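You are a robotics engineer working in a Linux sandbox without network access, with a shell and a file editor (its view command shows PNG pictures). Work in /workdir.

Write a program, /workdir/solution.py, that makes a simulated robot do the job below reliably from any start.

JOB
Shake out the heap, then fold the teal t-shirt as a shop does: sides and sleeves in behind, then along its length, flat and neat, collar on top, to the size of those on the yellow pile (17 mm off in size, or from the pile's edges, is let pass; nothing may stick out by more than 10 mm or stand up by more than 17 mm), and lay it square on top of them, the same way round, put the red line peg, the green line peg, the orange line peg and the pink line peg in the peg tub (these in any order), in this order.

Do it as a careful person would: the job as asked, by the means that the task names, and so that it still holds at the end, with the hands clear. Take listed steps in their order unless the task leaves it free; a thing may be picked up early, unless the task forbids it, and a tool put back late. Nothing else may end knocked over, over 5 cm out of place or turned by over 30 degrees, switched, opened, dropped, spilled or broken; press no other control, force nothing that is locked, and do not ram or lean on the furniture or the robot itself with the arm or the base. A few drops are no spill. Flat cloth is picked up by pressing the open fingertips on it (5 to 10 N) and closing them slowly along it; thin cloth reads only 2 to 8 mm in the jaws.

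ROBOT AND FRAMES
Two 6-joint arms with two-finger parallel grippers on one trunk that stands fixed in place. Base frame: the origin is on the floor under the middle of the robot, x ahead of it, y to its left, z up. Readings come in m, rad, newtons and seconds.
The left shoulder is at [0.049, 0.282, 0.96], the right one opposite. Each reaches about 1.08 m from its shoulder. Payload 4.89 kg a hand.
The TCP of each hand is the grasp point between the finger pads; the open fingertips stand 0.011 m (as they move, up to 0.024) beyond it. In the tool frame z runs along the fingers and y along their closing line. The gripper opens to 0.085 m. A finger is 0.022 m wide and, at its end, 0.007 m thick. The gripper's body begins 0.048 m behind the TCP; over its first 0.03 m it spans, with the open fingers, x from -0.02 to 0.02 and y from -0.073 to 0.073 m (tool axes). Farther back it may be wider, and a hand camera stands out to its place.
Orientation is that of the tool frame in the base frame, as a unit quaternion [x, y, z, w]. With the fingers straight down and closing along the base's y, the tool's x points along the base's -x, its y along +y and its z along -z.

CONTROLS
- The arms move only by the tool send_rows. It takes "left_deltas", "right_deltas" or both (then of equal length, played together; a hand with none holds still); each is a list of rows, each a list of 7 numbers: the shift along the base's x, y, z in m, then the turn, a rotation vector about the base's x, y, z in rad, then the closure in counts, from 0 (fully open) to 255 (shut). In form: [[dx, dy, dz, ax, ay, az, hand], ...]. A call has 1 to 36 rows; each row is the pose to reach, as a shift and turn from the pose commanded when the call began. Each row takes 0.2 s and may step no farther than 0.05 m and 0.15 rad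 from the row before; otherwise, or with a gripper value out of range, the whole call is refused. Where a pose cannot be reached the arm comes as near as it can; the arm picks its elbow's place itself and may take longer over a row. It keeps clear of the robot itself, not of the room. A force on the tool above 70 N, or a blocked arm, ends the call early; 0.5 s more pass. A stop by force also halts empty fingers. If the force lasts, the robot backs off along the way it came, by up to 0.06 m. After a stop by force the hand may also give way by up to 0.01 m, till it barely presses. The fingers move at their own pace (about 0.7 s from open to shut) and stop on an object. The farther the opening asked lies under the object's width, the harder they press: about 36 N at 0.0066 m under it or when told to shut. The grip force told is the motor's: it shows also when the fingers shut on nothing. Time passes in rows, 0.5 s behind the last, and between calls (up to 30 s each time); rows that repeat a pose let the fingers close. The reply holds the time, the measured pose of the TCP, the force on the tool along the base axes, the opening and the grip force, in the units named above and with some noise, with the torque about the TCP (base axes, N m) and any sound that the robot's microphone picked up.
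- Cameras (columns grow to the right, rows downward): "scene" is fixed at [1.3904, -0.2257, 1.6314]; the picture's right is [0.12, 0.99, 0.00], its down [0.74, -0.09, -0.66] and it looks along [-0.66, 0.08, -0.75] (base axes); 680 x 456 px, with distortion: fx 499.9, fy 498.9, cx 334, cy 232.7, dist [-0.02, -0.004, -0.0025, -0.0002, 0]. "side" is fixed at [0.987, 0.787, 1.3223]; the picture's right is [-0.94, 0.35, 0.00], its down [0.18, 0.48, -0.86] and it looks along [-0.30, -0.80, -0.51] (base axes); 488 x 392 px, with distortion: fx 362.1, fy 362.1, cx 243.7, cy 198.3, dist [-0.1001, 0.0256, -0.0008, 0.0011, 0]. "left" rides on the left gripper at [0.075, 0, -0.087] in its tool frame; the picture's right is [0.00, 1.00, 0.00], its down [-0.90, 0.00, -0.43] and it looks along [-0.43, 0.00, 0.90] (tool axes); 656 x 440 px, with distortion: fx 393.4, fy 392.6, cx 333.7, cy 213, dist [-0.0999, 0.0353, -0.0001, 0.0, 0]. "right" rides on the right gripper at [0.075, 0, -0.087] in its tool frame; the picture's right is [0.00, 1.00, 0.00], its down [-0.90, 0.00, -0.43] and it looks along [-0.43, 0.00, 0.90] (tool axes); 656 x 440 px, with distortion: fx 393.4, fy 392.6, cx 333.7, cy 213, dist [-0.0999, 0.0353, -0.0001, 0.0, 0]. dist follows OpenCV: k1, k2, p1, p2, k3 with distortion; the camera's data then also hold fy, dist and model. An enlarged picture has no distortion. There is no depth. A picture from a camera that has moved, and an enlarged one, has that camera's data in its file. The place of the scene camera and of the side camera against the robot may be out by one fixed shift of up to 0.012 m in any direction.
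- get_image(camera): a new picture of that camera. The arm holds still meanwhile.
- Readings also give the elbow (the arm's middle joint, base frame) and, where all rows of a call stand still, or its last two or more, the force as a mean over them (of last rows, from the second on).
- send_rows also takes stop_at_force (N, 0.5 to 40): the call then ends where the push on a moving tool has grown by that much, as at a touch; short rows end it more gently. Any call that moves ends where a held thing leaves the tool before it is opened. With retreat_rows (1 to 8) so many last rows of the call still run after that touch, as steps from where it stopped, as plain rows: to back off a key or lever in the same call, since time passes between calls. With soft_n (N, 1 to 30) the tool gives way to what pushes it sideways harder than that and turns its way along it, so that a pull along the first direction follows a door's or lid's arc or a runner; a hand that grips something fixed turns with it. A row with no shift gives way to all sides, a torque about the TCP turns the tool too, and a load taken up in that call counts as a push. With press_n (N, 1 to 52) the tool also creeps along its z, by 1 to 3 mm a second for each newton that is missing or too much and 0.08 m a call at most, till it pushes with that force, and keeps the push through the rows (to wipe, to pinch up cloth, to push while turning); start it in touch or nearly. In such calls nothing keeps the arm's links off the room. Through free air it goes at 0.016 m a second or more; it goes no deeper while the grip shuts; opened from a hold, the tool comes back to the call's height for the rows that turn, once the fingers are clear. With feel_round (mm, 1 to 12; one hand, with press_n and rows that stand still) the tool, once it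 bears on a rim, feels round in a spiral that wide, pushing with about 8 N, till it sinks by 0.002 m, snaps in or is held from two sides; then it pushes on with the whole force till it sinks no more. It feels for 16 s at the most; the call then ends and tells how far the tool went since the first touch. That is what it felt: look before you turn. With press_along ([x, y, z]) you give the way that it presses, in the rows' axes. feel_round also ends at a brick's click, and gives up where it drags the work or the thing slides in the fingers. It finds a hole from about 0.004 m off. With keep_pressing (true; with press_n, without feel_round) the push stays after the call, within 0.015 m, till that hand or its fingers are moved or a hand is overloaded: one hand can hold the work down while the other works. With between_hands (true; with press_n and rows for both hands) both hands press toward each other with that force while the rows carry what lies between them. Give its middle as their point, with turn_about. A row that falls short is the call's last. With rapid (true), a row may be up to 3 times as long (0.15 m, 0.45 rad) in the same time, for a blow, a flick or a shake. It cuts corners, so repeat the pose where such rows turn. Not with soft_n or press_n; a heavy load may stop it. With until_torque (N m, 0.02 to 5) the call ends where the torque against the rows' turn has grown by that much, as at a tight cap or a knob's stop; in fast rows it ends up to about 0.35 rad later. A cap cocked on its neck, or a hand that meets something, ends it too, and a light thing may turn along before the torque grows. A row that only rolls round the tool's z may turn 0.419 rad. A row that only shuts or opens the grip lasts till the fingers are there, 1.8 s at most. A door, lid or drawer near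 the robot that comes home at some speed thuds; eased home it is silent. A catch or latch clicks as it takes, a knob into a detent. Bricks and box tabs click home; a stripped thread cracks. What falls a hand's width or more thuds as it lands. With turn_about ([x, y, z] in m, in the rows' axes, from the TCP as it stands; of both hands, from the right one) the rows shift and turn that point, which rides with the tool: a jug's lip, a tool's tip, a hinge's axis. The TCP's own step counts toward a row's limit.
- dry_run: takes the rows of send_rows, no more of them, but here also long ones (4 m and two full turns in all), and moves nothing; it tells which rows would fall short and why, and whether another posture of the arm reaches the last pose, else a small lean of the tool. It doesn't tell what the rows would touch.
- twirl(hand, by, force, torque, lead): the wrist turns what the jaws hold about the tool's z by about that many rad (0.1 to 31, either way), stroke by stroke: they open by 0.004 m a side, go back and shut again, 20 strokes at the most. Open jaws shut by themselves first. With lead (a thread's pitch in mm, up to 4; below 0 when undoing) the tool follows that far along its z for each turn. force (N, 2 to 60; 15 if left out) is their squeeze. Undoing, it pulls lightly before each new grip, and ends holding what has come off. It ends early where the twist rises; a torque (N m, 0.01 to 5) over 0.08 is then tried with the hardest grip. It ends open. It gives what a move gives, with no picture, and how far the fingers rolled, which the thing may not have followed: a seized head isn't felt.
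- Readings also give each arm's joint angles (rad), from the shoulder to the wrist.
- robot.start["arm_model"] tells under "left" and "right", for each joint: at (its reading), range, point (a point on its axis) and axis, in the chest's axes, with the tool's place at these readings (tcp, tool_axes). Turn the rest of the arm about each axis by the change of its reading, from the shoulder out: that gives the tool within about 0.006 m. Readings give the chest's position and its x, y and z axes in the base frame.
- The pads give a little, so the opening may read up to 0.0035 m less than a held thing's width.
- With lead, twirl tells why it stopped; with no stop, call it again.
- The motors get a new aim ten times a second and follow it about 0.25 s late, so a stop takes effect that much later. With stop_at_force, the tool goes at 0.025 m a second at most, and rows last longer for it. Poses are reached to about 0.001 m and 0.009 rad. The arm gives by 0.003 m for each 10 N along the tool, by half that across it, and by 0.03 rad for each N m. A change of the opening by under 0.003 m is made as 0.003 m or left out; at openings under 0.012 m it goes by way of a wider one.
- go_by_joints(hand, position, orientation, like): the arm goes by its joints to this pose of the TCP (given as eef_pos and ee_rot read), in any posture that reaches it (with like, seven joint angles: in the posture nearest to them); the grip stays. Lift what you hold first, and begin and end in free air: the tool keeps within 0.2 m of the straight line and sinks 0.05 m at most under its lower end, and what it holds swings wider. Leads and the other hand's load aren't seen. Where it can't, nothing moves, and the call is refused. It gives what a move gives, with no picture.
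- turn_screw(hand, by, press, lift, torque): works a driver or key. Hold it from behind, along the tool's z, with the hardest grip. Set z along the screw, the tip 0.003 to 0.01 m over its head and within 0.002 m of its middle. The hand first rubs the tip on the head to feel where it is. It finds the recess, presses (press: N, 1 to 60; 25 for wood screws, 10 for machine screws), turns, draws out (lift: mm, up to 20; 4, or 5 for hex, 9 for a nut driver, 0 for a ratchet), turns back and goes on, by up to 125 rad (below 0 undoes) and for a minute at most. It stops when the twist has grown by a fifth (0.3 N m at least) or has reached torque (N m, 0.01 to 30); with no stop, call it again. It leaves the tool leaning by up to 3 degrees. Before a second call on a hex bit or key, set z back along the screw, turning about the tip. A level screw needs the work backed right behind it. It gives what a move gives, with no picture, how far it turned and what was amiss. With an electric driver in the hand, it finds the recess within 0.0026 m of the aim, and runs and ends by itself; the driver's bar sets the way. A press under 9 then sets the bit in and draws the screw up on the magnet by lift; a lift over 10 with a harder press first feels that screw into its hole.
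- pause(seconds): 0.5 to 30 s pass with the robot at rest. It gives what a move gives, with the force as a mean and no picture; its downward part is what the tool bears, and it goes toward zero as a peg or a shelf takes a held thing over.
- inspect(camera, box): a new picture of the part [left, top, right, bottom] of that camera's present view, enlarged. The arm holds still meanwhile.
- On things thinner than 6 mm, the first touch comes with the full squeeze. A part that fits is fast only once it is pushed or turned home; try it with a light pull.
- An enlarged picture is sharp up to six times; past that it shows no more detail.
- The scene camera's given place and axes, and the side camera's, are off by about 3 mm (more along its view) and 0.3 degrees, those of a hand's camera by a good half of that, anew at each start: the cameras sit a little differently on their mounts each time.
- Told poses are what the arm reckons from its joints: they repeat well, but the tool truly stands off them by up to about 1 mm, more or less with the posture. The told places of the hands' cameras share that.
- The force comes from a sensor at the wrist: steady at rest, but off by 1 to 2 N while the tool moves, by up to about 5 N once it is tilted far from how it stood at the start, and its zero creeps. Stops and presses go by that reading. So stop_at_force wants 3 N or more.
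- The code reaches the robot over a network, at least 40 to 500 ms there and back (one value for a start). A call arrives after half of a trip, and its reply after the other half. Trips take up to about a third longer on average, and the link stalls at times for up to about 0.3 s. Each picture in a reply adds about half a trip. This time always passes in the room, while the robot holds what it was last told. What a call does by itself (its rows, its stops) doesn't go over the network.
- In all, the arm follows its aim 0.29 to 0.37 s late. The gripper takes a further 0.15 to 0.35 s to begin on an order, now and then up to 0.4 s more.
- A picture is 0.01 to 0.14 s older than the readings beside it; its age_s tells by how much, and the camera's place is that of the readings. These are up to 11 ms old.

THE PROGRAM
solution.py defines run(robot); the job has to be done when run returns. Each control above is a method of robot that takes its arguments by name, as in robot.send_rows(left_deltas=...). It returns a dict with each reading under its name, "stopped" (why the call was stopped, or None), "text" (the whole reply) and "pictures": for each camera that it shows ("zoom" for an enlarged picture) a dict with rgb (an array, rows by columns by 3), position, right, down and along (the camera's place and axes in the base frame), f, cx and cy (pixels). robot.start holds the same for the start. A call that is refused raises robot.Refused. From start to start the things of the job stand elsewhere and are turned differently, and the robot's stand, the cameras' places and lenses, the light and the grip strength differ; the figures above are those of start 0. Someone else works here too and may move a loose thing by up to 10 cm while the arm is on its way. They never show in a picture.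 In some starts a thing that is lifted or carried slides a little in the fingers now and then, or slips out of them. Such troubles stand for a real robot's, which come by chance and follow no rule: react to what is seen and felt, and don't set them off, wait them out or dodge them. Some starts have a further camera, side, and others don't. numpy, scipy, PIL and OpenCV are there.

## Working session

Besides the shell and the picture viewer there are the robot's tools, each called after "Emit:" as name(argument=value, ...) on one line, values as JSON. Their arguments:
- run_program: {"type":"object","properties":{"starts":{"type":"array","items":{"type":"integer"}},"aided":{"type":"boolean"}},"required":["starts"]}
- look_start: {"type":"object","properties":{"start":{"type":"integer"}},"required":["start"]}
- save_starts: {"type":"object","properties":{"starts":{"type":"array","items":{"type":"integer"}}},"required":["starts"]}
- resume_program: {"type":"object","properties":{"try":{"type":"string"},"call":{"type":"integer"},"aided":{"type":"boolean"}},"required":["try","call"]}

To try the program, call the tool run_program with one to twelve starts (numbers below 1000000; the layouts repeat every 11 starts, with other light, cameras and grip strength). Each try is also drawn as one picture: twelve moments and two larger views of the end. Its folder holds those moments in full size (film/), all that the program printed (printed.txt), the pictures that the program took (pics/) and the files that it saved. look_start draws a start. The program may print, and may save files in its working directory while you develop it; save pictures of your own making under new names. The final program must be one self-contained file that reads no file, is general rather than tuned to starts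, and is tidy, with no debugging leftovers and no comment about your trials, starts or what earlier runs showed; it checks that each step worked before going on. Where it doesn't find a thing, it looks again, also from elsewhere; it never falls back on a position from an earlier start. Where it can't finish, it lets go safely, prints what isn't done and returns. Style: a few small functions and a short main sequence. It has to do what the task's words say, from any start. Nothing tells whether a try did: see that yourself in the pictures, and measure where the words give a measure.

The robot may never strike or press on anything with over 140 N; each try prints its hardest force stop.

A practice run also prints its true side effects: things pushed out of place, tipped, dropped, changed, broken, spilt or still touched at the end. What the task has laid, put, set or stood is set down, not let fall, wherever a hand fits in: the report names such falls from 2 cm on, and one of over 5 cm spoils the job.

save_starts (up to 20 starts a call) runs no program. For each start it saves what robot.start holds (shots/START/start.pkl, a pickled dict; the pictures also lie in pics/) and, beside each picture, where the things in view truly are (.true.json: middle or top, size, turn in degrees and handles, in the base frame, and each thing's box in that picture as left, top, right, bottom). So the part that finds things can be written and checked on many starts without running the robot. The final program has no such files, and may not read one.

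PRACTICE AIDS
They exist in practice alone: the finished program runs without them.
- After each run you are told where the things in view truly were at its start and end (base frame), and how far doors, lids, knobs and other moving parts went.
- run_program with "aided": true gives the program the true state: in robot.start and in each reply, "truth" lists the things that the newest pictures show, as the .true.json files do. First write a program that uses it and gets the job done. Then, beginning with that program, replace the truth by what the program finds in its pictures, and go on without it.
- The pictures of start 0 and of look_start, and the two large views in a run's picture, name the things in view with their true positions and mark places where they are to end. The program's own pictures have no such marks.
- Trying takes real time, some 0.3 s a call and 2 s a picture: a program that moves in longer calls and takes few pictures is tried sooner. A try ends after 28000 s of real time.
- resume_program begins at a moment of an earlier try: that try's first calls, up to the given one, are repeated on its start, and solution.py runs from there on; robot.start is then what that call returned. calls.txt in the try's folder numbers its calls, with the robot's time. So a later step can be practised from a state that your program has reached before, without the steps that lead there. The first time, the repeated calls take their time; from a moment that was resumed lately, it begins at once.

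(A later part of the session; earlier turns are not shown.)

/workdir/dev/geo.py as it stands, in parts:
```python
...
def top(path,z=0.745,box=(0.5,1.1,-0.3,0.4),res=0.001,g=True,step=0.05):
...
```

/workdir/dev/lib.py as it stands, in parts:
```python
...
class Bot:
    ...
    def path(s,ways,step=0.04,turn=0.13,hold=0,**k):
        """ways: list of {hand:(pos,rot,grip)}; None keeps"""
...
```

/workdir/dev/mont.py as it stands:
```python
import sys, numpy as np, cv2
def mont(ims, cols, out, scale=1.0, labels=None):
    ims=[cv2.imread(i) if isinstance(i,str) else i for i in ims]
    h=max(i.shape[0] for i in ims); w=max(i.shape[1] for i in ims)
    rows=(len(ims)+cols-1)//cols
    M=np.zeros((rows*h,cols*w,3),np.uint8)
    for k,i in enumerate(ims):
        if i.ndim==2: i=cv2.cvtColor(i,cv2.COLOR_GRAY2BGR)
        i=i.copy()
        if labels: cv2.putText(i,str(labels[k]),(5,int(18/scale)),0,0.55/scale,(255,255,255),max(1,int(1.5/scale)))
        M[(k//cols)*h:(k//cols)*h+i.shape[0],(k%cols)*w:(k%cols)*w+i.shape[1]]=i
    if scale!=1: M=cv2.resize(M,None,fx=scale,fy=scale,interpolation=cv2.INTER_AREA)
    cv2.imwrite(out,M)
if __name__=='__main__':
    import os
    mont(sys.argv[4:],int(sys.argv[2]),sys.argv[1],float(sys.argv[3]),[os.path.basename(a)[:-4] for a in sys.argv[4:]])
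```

Emit:
run_program(starts=[6,17,28,39,50,61], aided=true)

```text
start 6: the program ran to its end; ended at 150 s after 58 calls; force stops 0; side effects: none; picture: runs/005_start6/film.png
truly, at the start (base frame, m): teal t-shirt middle [0.965, -0.367, 0.772], its own corners (two of the hem, then the upper outer ends) [[0.995, -0.441, 0.741], [0.964, -0.375, 0.741], [1.043, -0.289, 0.741], [0.91, -0.444, 0.741]], the middle of its top edge [0.96, -0.281, 0.745], 20% lying open; red line peg middle [0.857, 0.489, 0.748], turned 74.0 degrees; tub top [0.905, 0.35, 0.752], turned -90.0 degrees; green line peg middle [0.807, 0.325, 0.756], turned 175.0 degrees; orange line peg middle [0.743, 0.479, 0.748], turned 9.0 degrees; pink line peg middle [0.707, 0.3, 0.756], turned 1.0 degrees; folded yellow t-shirt middle [0.706, -0.416, 0.771], turned -82.0 degrees; folded yellow t-shirt middle [0.713, -0.421, 0.75], turned -85.0 degrees; cream laundry board middle [0.83, 0.35, 0.744], turned -90.0 degrees
truly, at the end (base frame, m): teal t-shirt middle [0.809, 0.006, 0.748], its own corners (two of the hem, then the upper outer ends) [[0.777, -0.13, 0.774], [0.738, 0.097, 0.759], [0.89, 0.227, 0.744], [0.864, -0.134, 0.757]], the middle of its top edge [0.892, 0.008, 0.742], 57% lying open; red line peg middle [0.857, 0.489, 0.748], turned 74.0 degrees; tub top [0.905, 0.35, 0.752], turned -90.0 degrees; green line peg middle [0.807, 0.325, 0.756], turned 175.0 degrees; orange line peg middle [0.743, 0.479, 0.748], turned 9.0 degrees; pink line peg middle [0.707, 0.3, 0.756], turned 1.0 degrees

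start 17: the program ran to its end; ended at 131 s after 47 calls; force stops 0; side effects: none; picture: runs/005_start17/film.png
truly, at the start (base frame, m): teal t-shirt middle [0.965, -0.367, 0.772], its own corners (two of the hem, then the upper outer ends) [[0.995, -0.441, 0.741], [0.964, -0.375, 0.741], [1.043, -0.289, 0.741], [0.91, -0.444, 0.741]], the middle of its top edge [0.96, -0.281, 0.745], 20% lying open; red line peg middle [0.857, 0.489, 0.748], turned 74.0 degrees; tub top [0.905, 0.35, 0.752], turned -90.0 degrees; green line peg middle [0.807, 0.325, 0.756], turned 175.0 degrees; orange line peg middle [0.743, 0.479, 0.748], turned 9.0 degrees; pink line peg middle [0.707, 0.3, 0.756], turned 1.0 degrees
truly, at the end (base frame, m): teal t-shirt middle [0.807, 0.001, 0.748], its own corners (two of the hem, then the upper outer ends) [[0.745, -0.108, 0.761], [0.724, 0.108, 0.757], [0.886, 0.214, 0.742], [0.88, -0.206, 0.741]], the middle of its top edge [0.886, 0.006, 0.742], 59% lying open; red line peg middle [0.857, 0.489, 0.748], turned 74.0 degrees; tub top [0.905, 0.35, 0.752], turned -90.0 degrees; green line peg middle [0.807, 0.325, 0.756], turned 175.0 degrees; orange line peg middle [0.743, 0.479, 0.748], turned 9.0 degrees; pink line peg middle [0.707, 0.3, 0.756], turned 1.0 degrees

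start 28: the program ran to its end; ended at 142 s after 47 calls; force stops 0; side effects: none; picture: runs/005_start28/film.png
truly, at the start (base frame, m): teal t-shirt middle [0.965, -0.367, 0.772], its own corners (two of the hem, then the upper outer ends) [[0.995, -0.441, 0.741], [0.964, -0.375, 0.741], [1.043, -0.289, 0.741], [0.91, -0.444, 0.741]], the middle of its top edge [0.96, -0.281, 0.745], 20% lying open; red line peg middle [0.857, 0.489, 0.748], turned 74.0 degrees; tub top [0.905, 0.35, 0.752], turned -90.0 degrees; green line peg middle [0.807, 0.325, 0.756], turned 175.0 degrees; orange line peg middle [0.743, 0.479, 0.748], turned 9.0 degrees; pink line peg middle [0.707, 0.3, 0.756], turned 1.0 degrees; folded yellow t-shirt middle [0.706, -0.416, 0.771], turned -82.0 degrees; folded yellow t-shirt middle [0.713, -0.421, 0.75], turned -85.0 degrees
truly, at the end (base frame, m): teal t-shirt middle [0.806, 0.004, 0.748], its own corners (two of the hem, then the upper outer ends) [[0.733, -0.108, 0.759], [0.721, 0.102, 0.759], [0.89, 0.216, 0.742], [0.873, -0.188, 0.747]], the middle of its top edge [0.885, 0.012, 0.742], 59% lying open; red line peg middle [0.857, 0.489, 0.748], turned 74.0 degrees; tub top [0.905, 0.35, 0.752], turned -90.0 degrees; green line peg middle [0.807, 0.325, 0.756], turned 175.0 degrees; orange line peg middle [0.743, 0.479, 0.748], turned 9.0 degrees; pink line peg middle [0.707, 0.3, 0.756], turned 1.0 degrees

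start 39: the program ran to its end; ended at 139 s after 43 calls; force stops 0; side effects: none; picture: runs/005_start39/film.png
truly, at the start (base frame, m): teal t-shirt middle [0.965, -0.367, 0.772], its own corners (two of the hem, then the upper outer ends) [[0.995, -0.441, 0.741], [0.964, -0.375, 0.741], [1.043, -0.289, 0.741], [0.91, -0.444, 0.741]], the middle of its top edge [0.96, -0.281, 0.745], 20% lying open; red line peg middle [0.857, 0.489, 0.748], turned 74.0 degrees; tub top [0.905, 0.35, 0.752], turned -90.0 degrees; green line peg middle [0.807, 0.325, 0.756], turned 175.0 degrees; orange line peg middle [0.743, 0.479, 0.748], turned 9.0 degrees; pink line peg middle [0.707, 0.3, 0.756], turned 1.0 degrees; cream laundry board middle [0.83, 0.35, 0.744], turned -90.0 degrees; peg tub middle [0.905, 0.35, 0.77], turned -90.0 degrees; folded yellow t-shirt middle [0.706, -0.416, 0.771], turned -82.0 degrees; folded yellow t-shirt middle [0.713, -0.421, 0.75], turned -85.0 degrees
truly, at the end (base frame, m): teal t-shirt middle [0.906, -0.01, 0.748], its own corners (two of the hem, then the upper outer ends) [[0.957, -0.108, 0.762], [1.038, 0.018, 0.742], [0.87, 0.106, 0.741], [0.895, -0.199, 0.743]], the middle of its top edge [0.998, 0.006, 0.742], 45% lying open; red line peg middle [0.857, 0.489, 0.748], turned 74.0 degrees; tub top [0.905, 0.35, 0.752], turned -90.0 degrees; green line peg middle [0.807, 0.325, 0.756], turned 175.0 degrees; orange line peg middle [0.743, 0.479, 0.748], turned 9.0 degrees; pink line peg middle [0.707, 0.3, 0.756], turned 1.0 degrees

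start 50: the program ran to its end; ended at 119 s after 40 calls; force stops 0; side effects: none; picture: runs/005_start50/film.png
truly, at the start (base frame, m): teal t-shirt middle [0.965, -0.367, 0.772], its own corners (two of the hem, then the upper outer ends) [[0.995, -0.441, 0.741], [0.964, -0.375, 0.741], [1.043, -0.289, 0.741], [0.91, -0.444, 0.741]], the middle of its top edge [0.96, -0.281, 0.745], 20% lying open; red line peg middle [0.857, 0.489, 0.748], turned 74.0 degrees; tub top [0.905, 0.35, 0.752], turned -90.0 degrees; green line peg middle [0.807, 0.325, 0.756], turned 175.0 degrees; orange line peg middle [0.743, 0.479, 0.748], turned 9.0 degrees; pink line peg middle [0.707, 0.3, 0.756], turned 1.0 degrees; cream laundry board middle [0.83, 0.35, 0.744], turned -90.0 degrees
truly, at the end (base frame, m): teal t-shirt middle [0.876, -0.003, 0.748], its own corners (two of the hem, then the upper outer ends) [[0.887, -0.103, 0.758], [0.963, 0.06, 0.752], [0.87, 0.201, 0.741], [0.889, -0.174, 0.745]], the middle of its top edge [1.001, 0.01, 0.742], 51% lying open; red line peg middle [0.857, 0.489, 0.748], turned 74.0 degrees; tub top [0.905, 0.35, 0.752], turned -90.0 degrees; green line peg middle [0.807, 0.325, 0.756], turned 175.0 degrees; orange line peg middle [0.743, 0.479, 0.748], turned 9.0 degrees; pink line peg middle [0.707, 0.3, 0.756], turned 1.0 degrees

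start 61: the program ran to its end; ended at 122 s after 42 calls; force stops 0; side effects: none; picture: runs/005_start61/film.png
truly, at the start (base frame, m): teal t-shirt middle [0.965, -0.367, 0.772], its own corners (two of the hem, then the upper outer ends) [[0.995, -0.441, 0.741], [0.964, -0.375, 0.741], [1.043, -0.289, 0.741], [0.91, -0.444, 0.741]], the middle of its top edge [0.96, -0.281, 0.745], 20% lying open; red line peg middle [0.857, 0.489, 0.748], turned 74.0 degrees; tub top [0.905, 0.35, 0.752], turned -90.0 degrees; green line peg middle [0.807, 0.325, 0.756], turned 175.0 degrees; orange line peg middle [0.743, 0.479, 0.748], turned 9.0 degrees; pink line peg middle [0.707, 0.3, 0.756], turned 1.0 degrees; cream laundry board middle [0.83, 0.35, 0.744], turned -90.0 degrees; peg tub middle [0.905, 0.35, 0.77], turned -90.0 degrees
truly, at the end (base frame, m): teal t-shirt middle [0.838, 0.003, 0.747], its own corners (two of the hem, then the upper outer ends) [[0.719, -0.075, 0.764], [0.73, 0.09, 0.761], [0.917, 0.196, 0.741], [0.913, -0.181, 0.75]], the middle of its top edge [0.904, 0.006, 0.746], 64% lying open; red line peg middle [0.857, 0.489, 0.748], turned 74.0 degrees; tub top [0.905, 0.35, 0.752], turned -90.0 degrees; green line peg middle [0.807, 0.325, 0.756], turned 175.0 degrees; orange line peg middle [0.743, 0.479, 0.748], turned 9.0 degrees; pink line peg middle [0.707, 0.3, 0.756], turned 1.0 degrees
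```

```bash
cd /workdir; ls -l --time-style=full-iso runs/005*/log.txt | cut -c40-; cat > dev/tops.py <<'E'
import sys,glob; sys.path.insert(0,'/workdir/dev')
from geo import *; from mont import *
cols=int(sys.argv[1]); res=float(sys.argv[2]); pat=sys.argv[3]; ims=[]; L=[]
for d in sys.argv[4:]:
    fs=[f for f in sorted(glob.glob(f'/workdir/runs/{d}/pics/*{pat}.png')) if '/000_' not in f]
    for f in fs: ims.append(top(f,res=res,box=(0.5,1.12,-0.32,0.32),step=0.1)); L.append(d[4:]+' '+f.split('/')[-1][:3])
    while len(ims)%cols: ims.append(np.zeros((5,5,3),np.uint8)); L.append('')
mont(ims,cols,'/workdir/v/a.png',1,L)
E
python3 dev/tops.py 6 0.0022 left 005_start{6,17,28,39,50,61}; head -16 runs/005_start6/log.txt | grep -v '^\[t' | cut -c1-100
```

```text
27 18:01:50.853907341 +0000 runs/005_start17/log.txt
27 18:04:07.205912325 +0000 runs/005_start28/log.txt
27 18:03:27.369910869 +0000 runs/005_start39/log.txt
27 18:01:43.917907088 +0000 runs/005_start50/log.txt
27 18:02:20.429908422 +0000 runs/005_start6/log.txt
27 18:00:52.389905204 +0000 runs/005_start61/log.txt
[0.7008, 0.0999, 0.7509]
[0.7001, 0.0999, 0.7594]
[0.6998, 0.1, 0.7624]
[0.6999, 0.0998, 0.7637]
[0.7002, 0.1005, 0.764]
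```

View /workdir/v/a.png

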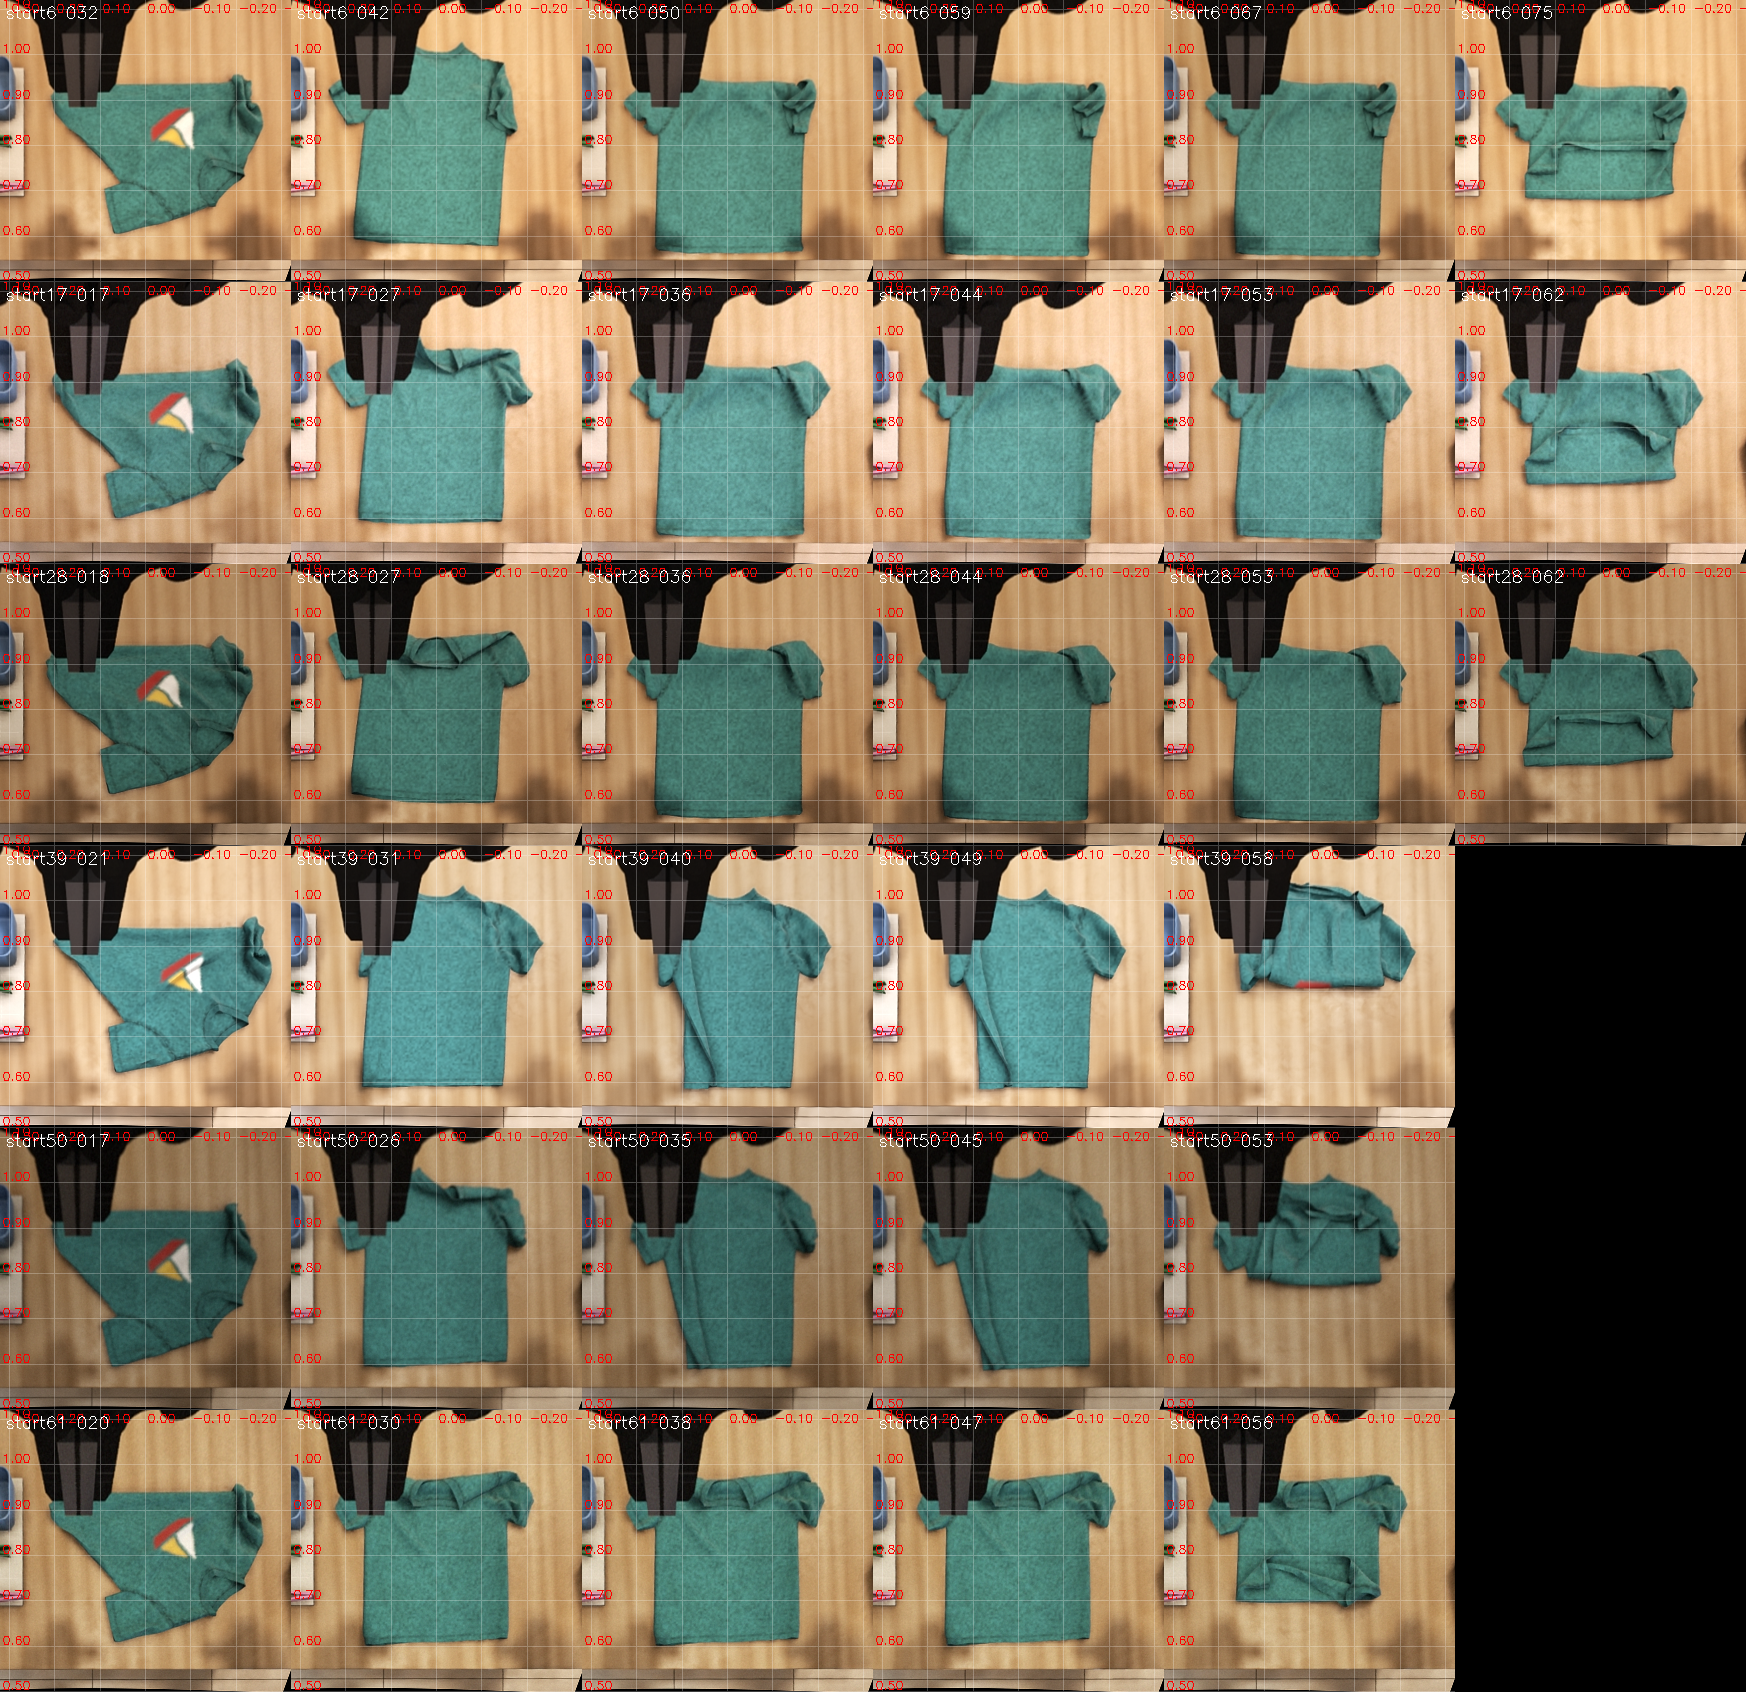

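```bash
cd /workdir; tail -32 runs/005_start39/log.txt | cut -c1-200 | sed 's/, 0.7[0-9]*\]/]/g'; python3 dev/mont.py v/a.png 4 0.62 runs/005_start39/film/*.png
```

```text
[t=41.5 dt=2.0 real=11.0] L [0.9   0.221 0.776] w=0.0304 F=[0.4, 0.3, -0.4] R [ 0.9   -0.22   0.776] w=0.0301 F=[-0.5, -0.7, 0.1] stop=None
[t=45.7 dt=4.2 real=7.3] L [0.62 0.14 1.22] w=0.0000 F=[0.2, 0.0, -0.2] R [ 0.62 -0.14  1.22] w=0.0000 F=[0.1, 0.0, 0.3] stop=None
pic left {'centre': [0.832, -0.053], 'corners': [[0.922, 0.203], [0.626, 0.069], [0.729, -0.216], [0.96, -0.226]], 'top_z': 0.766, 'own_corners': [[0.807, -0.005, 0.
[t=51.2 dt=5.5 real=7.7] L [ 0.66  -0.073  0.765] w=0.0400 F=[-0.2, -0.3, 2.1] R [ 0.805 -0.239  0.765] w=0.0403 F=[-0.2, -0.2, 3.2] stop=None
[t=60.3 dt=9.1 real=55.5] L [ 0.659 -0.072  0.766] w=0.0029 F=[1.0, 0.0, 7.5] R [ 0.806 -0.24   0.767] w=0.0023 F=[0.1, 1.4, 6.4] stop=None
[t=67.2 dt=6.9 real=41.8] L [0.959 0.112 0.772] w=0.0029 F=[0.1, 0.3, -0.1] R [ 0.96  -0.113  0.772] w=0.0023 F=[-1.3, -0.8, 1.2] stop=None
[t=68.6 dt=1.4 real=7.6] L [0.964 0.112 0.78 ] w=0.0301 F=[0.5, 0.6, -0.7] R [ 0.965 -0.112  0.78 ] w=0.0304 F=[-1.0, -1.0] stop=None
[t=73.3 dt=4.7 real=11.0] L [0.62 0.14 1.22] w=0.0000 F=[0.0, 0.5, -0.3] R [ 0.621 -0.141  1.22 ] w=0.0000 F=[0.1, -0.2, 0.1] stop=None
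pic left {'centre': [0.818, 0.0], 'corners': [[0.971, 0.149], [0.591, 0.167], [0.596, -0.141], [0.965, -0.172]], 'top_z': 0.77, 'own_corners': [[0.596, -0.141, 0.744
(array([1.02099673e+00, 7.71249709e-04]), array([-0.99959111,  0.02859379]), array([0.02859379, 0.99959111])) 0.42767159779999403
[t=77.3 dt=4.0 real=5.1] L [0.877 0.216 0.765] w=0.0356 F=[0.5, -0.1, 0.2] R [0.617 0.163 0.765] w=0.0356 F=[-0.3, 0.3, 2.5] stop=None
[t=83.0 dt=5.7 real=27.8] L [0.876 0.215 0.764] w=0.0000 F=[0.7, -2.7, 5.9] R [0.617 0.162 0.766] w=0.0023 F=[0.6, -1.2, 6.6] stop=None
[t=87.9 dt=4.9 real=22.6] L [ 0.868 -0.026  0.774] w=0.0000 F=[0.3, -0.1, 0.2] R [0.613 0.043 0.773] w=0.0023 F=[0.1, 0.3, 0.5] stop=None
[t=90.0 dt=2.1 real=7.0] L [ 0.868 -0.034  0.78 ] w=0.0248 F=[0.2, 0.3, -0.5] R [0.613 0.035 0.779] w=0.0252 F=[-0.2, 0.2, 0.0] stop=None
pic scene {'centre': [0.811, -0.004], 'corners': [[0.954, 0.155], [0.589, 0.101], [0.593, -0.135], [0.96, -0.169]], 'top_z': 0.769, 'own_corners': [[0.593, -0.135, 0.
[t=94.4 dt=4.4 real=4.6] L [0.62 0.14 1.22] w=0.0000 F=[0.2, 0.0, -0.4] R [ 0.62  -0.141  1.221] w=0.0000 F=[-0.2, -0.2, 0.0] stop=None
pic left {'centre': [0.811, -0.004], 'corners': [[0.954, 0.155], [0.59, 0.101], [0.593, -0.135], [0.96, -0.169]], 'top_z': 0.769, 'own_corners': [[0.593, -0.135, 0.74
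[t=98.3 dt=3.9 real=5.8] L [ 0.609 -0.138  0.765] w=0.0356 F=[-0.1, -0.3, 2.5] R [ 0.866 -0.207  0.766] w=0.0356 F=[-0.2, -0.6, 4.2] stop=None
[t=106.3 dt=8.0 real=43.3] L [ 0.608 -0.138  0.766] w=0.0007 F=[1.9, 1.1, 8.6] R [ 0.864 -0.206  0.767] w=0.0016 F=[1.2, 0.9, 6.1] stop=None
[t=107.8 dt=1.5 real=8.3] L [ 0.609 -0.119  0.798] w=0.0000 F=[0.4, -0.1, 0.3] R [ 0.865 -0.17   0.834] w=0.0016 F=[-0.4, -0.2, 0.1] stop=stopped in row 4 (left hand): the held thing left the tool; 
[t=109.8 dt=2.0 real=6.8] L [ 0.609 -0.112  0.804] w=0.0252 F=[-0.1, 0.3, -0.5] R [ 0.866 -0.162  0.839] w=0.0256 F=[-0.6, -0.7, 0.0] stop=None
pic scene {'centre': [0.81, -0.009], 'corners': [[0.953, 0.154], [0.588, 0.091], [0.591, -0.148], [0.947, -0.186]], 'top_z': 0.768, 'own_corners': [[0.591, -0.148, 0
[t=113.5 dt=3.7 real=2.7] L [0.62  0.141 1.22 ] w=0.0000 F=[0.2, 0.0, -0.1] R [ 0.62 -0.14  1.22] w=0.0000 F=[0.0, -0.3, -0.3] stop=None
pic left {'centre': [0.81, -0.009], 'corners': [[0.953, 0.154], [0.588, 0.091], [0.591, -0.148], [0.947, -0.186]], 'top_z': 0.768, 'own_corners': [[0.591, -0.148, 0.
[t=118.1 dt=4.6 real=4.7] L [0.602 0.088 0.766] w=0.0356 F=[-0.9, 0.8, 5.1] R [ 0.597 -0.062  0.765] w=0.0353 F=[-0.4, 0.2, 2.5] stop=None
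[t=126.4 dt=8.3 real=45.7] L [0.602 0.088 0.767] w=0.0072 F=[0.6, 0.0, 7.0] R [ 0.597 -0.063  0.766] w=0.0036 F=[-0.3, 1.6, 6.8] stop=None
[t=131.8 dt=5.4 real=28.2] L [0.992 0.081 0.774] w=0.0065 F=[0.2, 0.7, -0.4] R [ 0.987 -0.078  0.774] w=0.0032 F=[-0.2, -0.5, 1.6] stop=None
[t=133.8 dt=2.0 real=9.1] L [1.    0.081 0.779] w=0.0252 F=[0.0, 0.9, -1.1] R [ 0.995 -0.078  0.78 ] w=0.0252 F=[-1.2, -0.8] stop=None
[t=137.8 dt=4.0 real=8.3] L [0.619 0.14  1.22 ] w=0.0000 F=[0.4, 0.2, -0.5] R [ 0.62 -0.14  1.22] w=0.0000 F=[0.2, -0.1, -0.1] stop=None
pic left {'centre': [0.906, -0.01], 'corners': [[1.037, 0.08], [0.803, 0.151], [0.825, -0.193], [0.936, -0.192]], 'top_z': 0.771, 'own_corners': [[0.957, -0.108, 0.7
pic scene {'centre': [0.906, -0.01], 'corners': [[1.037, 0.08], [0.803, 0.151], [0.825, -0.193], [0.936, -0.192]], 'top_z': 0.771, 'own_corners': [[0.957, -0.108, 0.
pic side {'centre': [0.906, -0.01], 'corners': [[1.037, 0.08], [0.803, 0.151], [0.825, -0.193], [0.936, -0.192]], 'top_z': 0.771, 'own_corners': [[0.957, -0.108, 0.7
```

View /workdir/v/a.png

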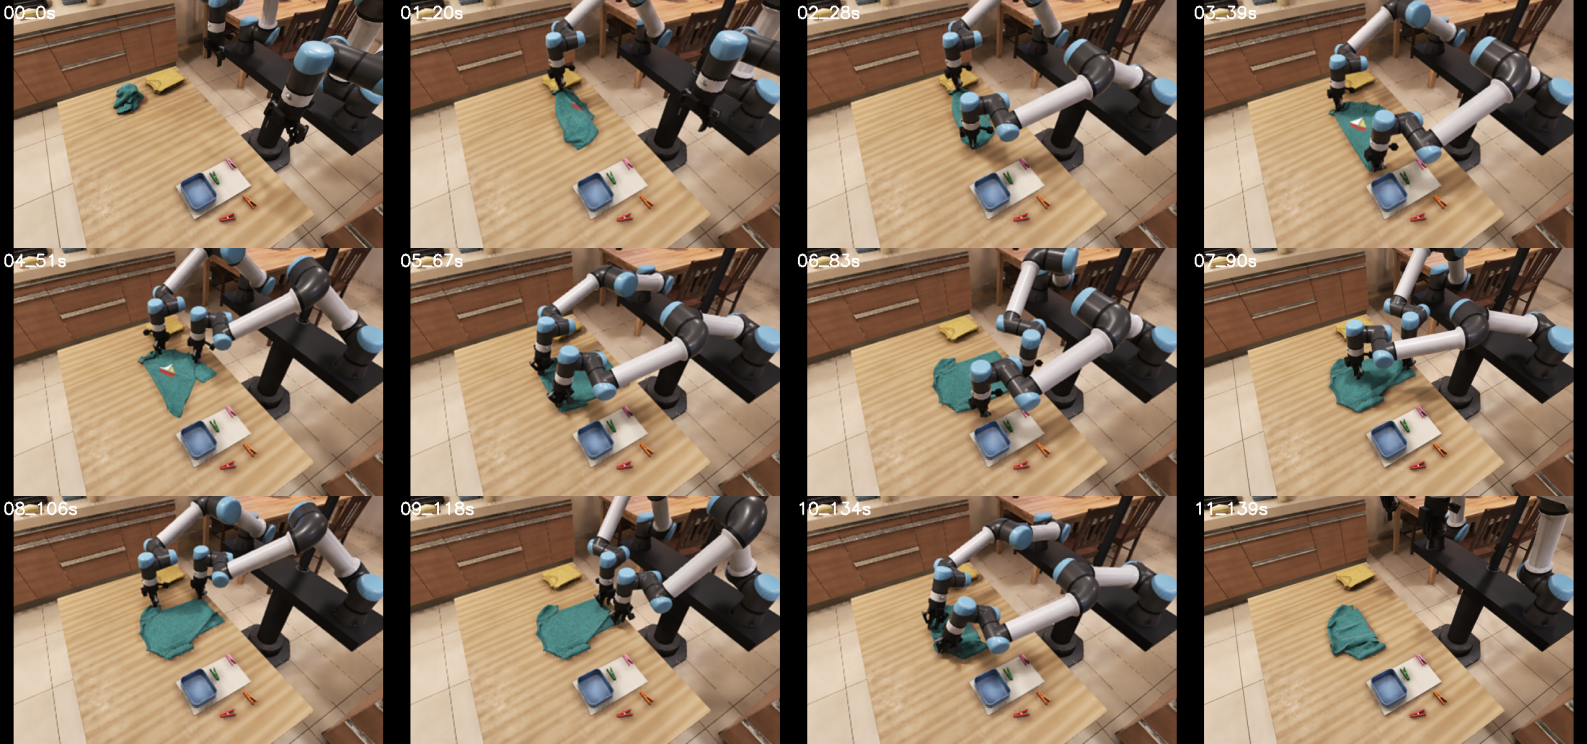

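```bash
cd /workdir; python3 - <<'E'
import sys; sys.path.insert(0,'dev')
from geo import *; from mont import *
ims=[]
for f in ['005_start6/pics/032','005_start6/pics/042','005_start6/pics/050','005_start39/pics/021','005_start39/pics/031','005_start39/pics/049','005_start17/pics/036','005_start50/pics/045']:
    ims.append(top(f'runs/{f}_left.png',res=0.0006,box=(0.76,1.02,-0.27,-0.03),g=False))
mont(ims,4,'v/a.png')
E
grep '^pic left' runs/005_start39/log.txt | head -2; grep '^pic left' runs/005_start6/log.txt | head -3
```

```text
pic left {'centre': [0.832, -0.053, 0.746], 'corners': [[0.922, 0.203, 0.742], [0.626, 0.069, 0.749], [0.729, -0.216, 0.747], [0.96, -0.226, 0.755]], 'top_z': 0.766, 'own_corners': [[0.807, -0.005, 0.742], [0.922, 0.203, 0.742], [0.626, 0.059, 0.75], [0.904, -0.227, 0.751]], 'lies_open': 0.68, 'neck': [0.706, -0.179, 0.742]}
pic left {'centre': [0.818, 0.0, 0.744], 'corners': [[0.971, 0.149, 0.748], [0.591, 0.167, 0.753], [0.596, -0.141, 0.744], [0.965, -0.172, 0.751]], 'top_z': 0.77, 'own_corners': [[0.596, -0.141, 0.744], [0.591, 0.167, 0.753], [0.888, 0.112, 0.741], [0.9, -0.191, 0.756]], 'lies_open': 0.88, 'neck': [1.013, 0.001, 0.742]}
pic left {'centre': [0.82, -0.038, 0.746], 'corners': [[0.904, 0.21, 0.753], [0.609, 0.071, 0.749], [0.729, -0.205, 0.75], [0.953, -0.205, 0.746]], 'top_z': 0.768, 'own_corners': [[0.79, 0.018, 0.742], [0.907, 0.197, 0.746], [0.61, 0.062, 0.749], [0.905, -0.204, 0.752]], 'lies_open': 0.7, 'neck': [0.701, -0.173, 0.742]}
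pic left {'centre': [0.813, 0.014, 0.744], 'corners': [[0.92, 0.241, 0.748], [0.596, 0.185, 0.75], [0.581, -0.13, 0.744], [0.969, -0.136, 0.76]], 'top_z': 0.769, 'own_corners': [[0.581, -0.13, 0.744], [0.596, 0.185, 0.75], [0.925, 0.23, 0.757], [0.876, -0.128, 0.748]], 'lies_open': 0.92, 'neck': [1.007, 0.003, 0.742]}
pic left {'centre': [0.789, 0.001, 0.746], 'corners': [[0.578, 0.163, 0.75], [0.568, -0.155, 0.748], [0.929, -0.167, 0.759], [0.904, 0.224, 0.743]], 'top_z': 0.779, 'own_corners': [[0.568, -0.155, 0.748], [0.572, 0.155, 0.752], [0.904, 0.224, 0.743], [0.884, -0.139, 0.758]], 'lies_open': 0.84, 'neck': [0.894, 0.005, 0.742]}
```

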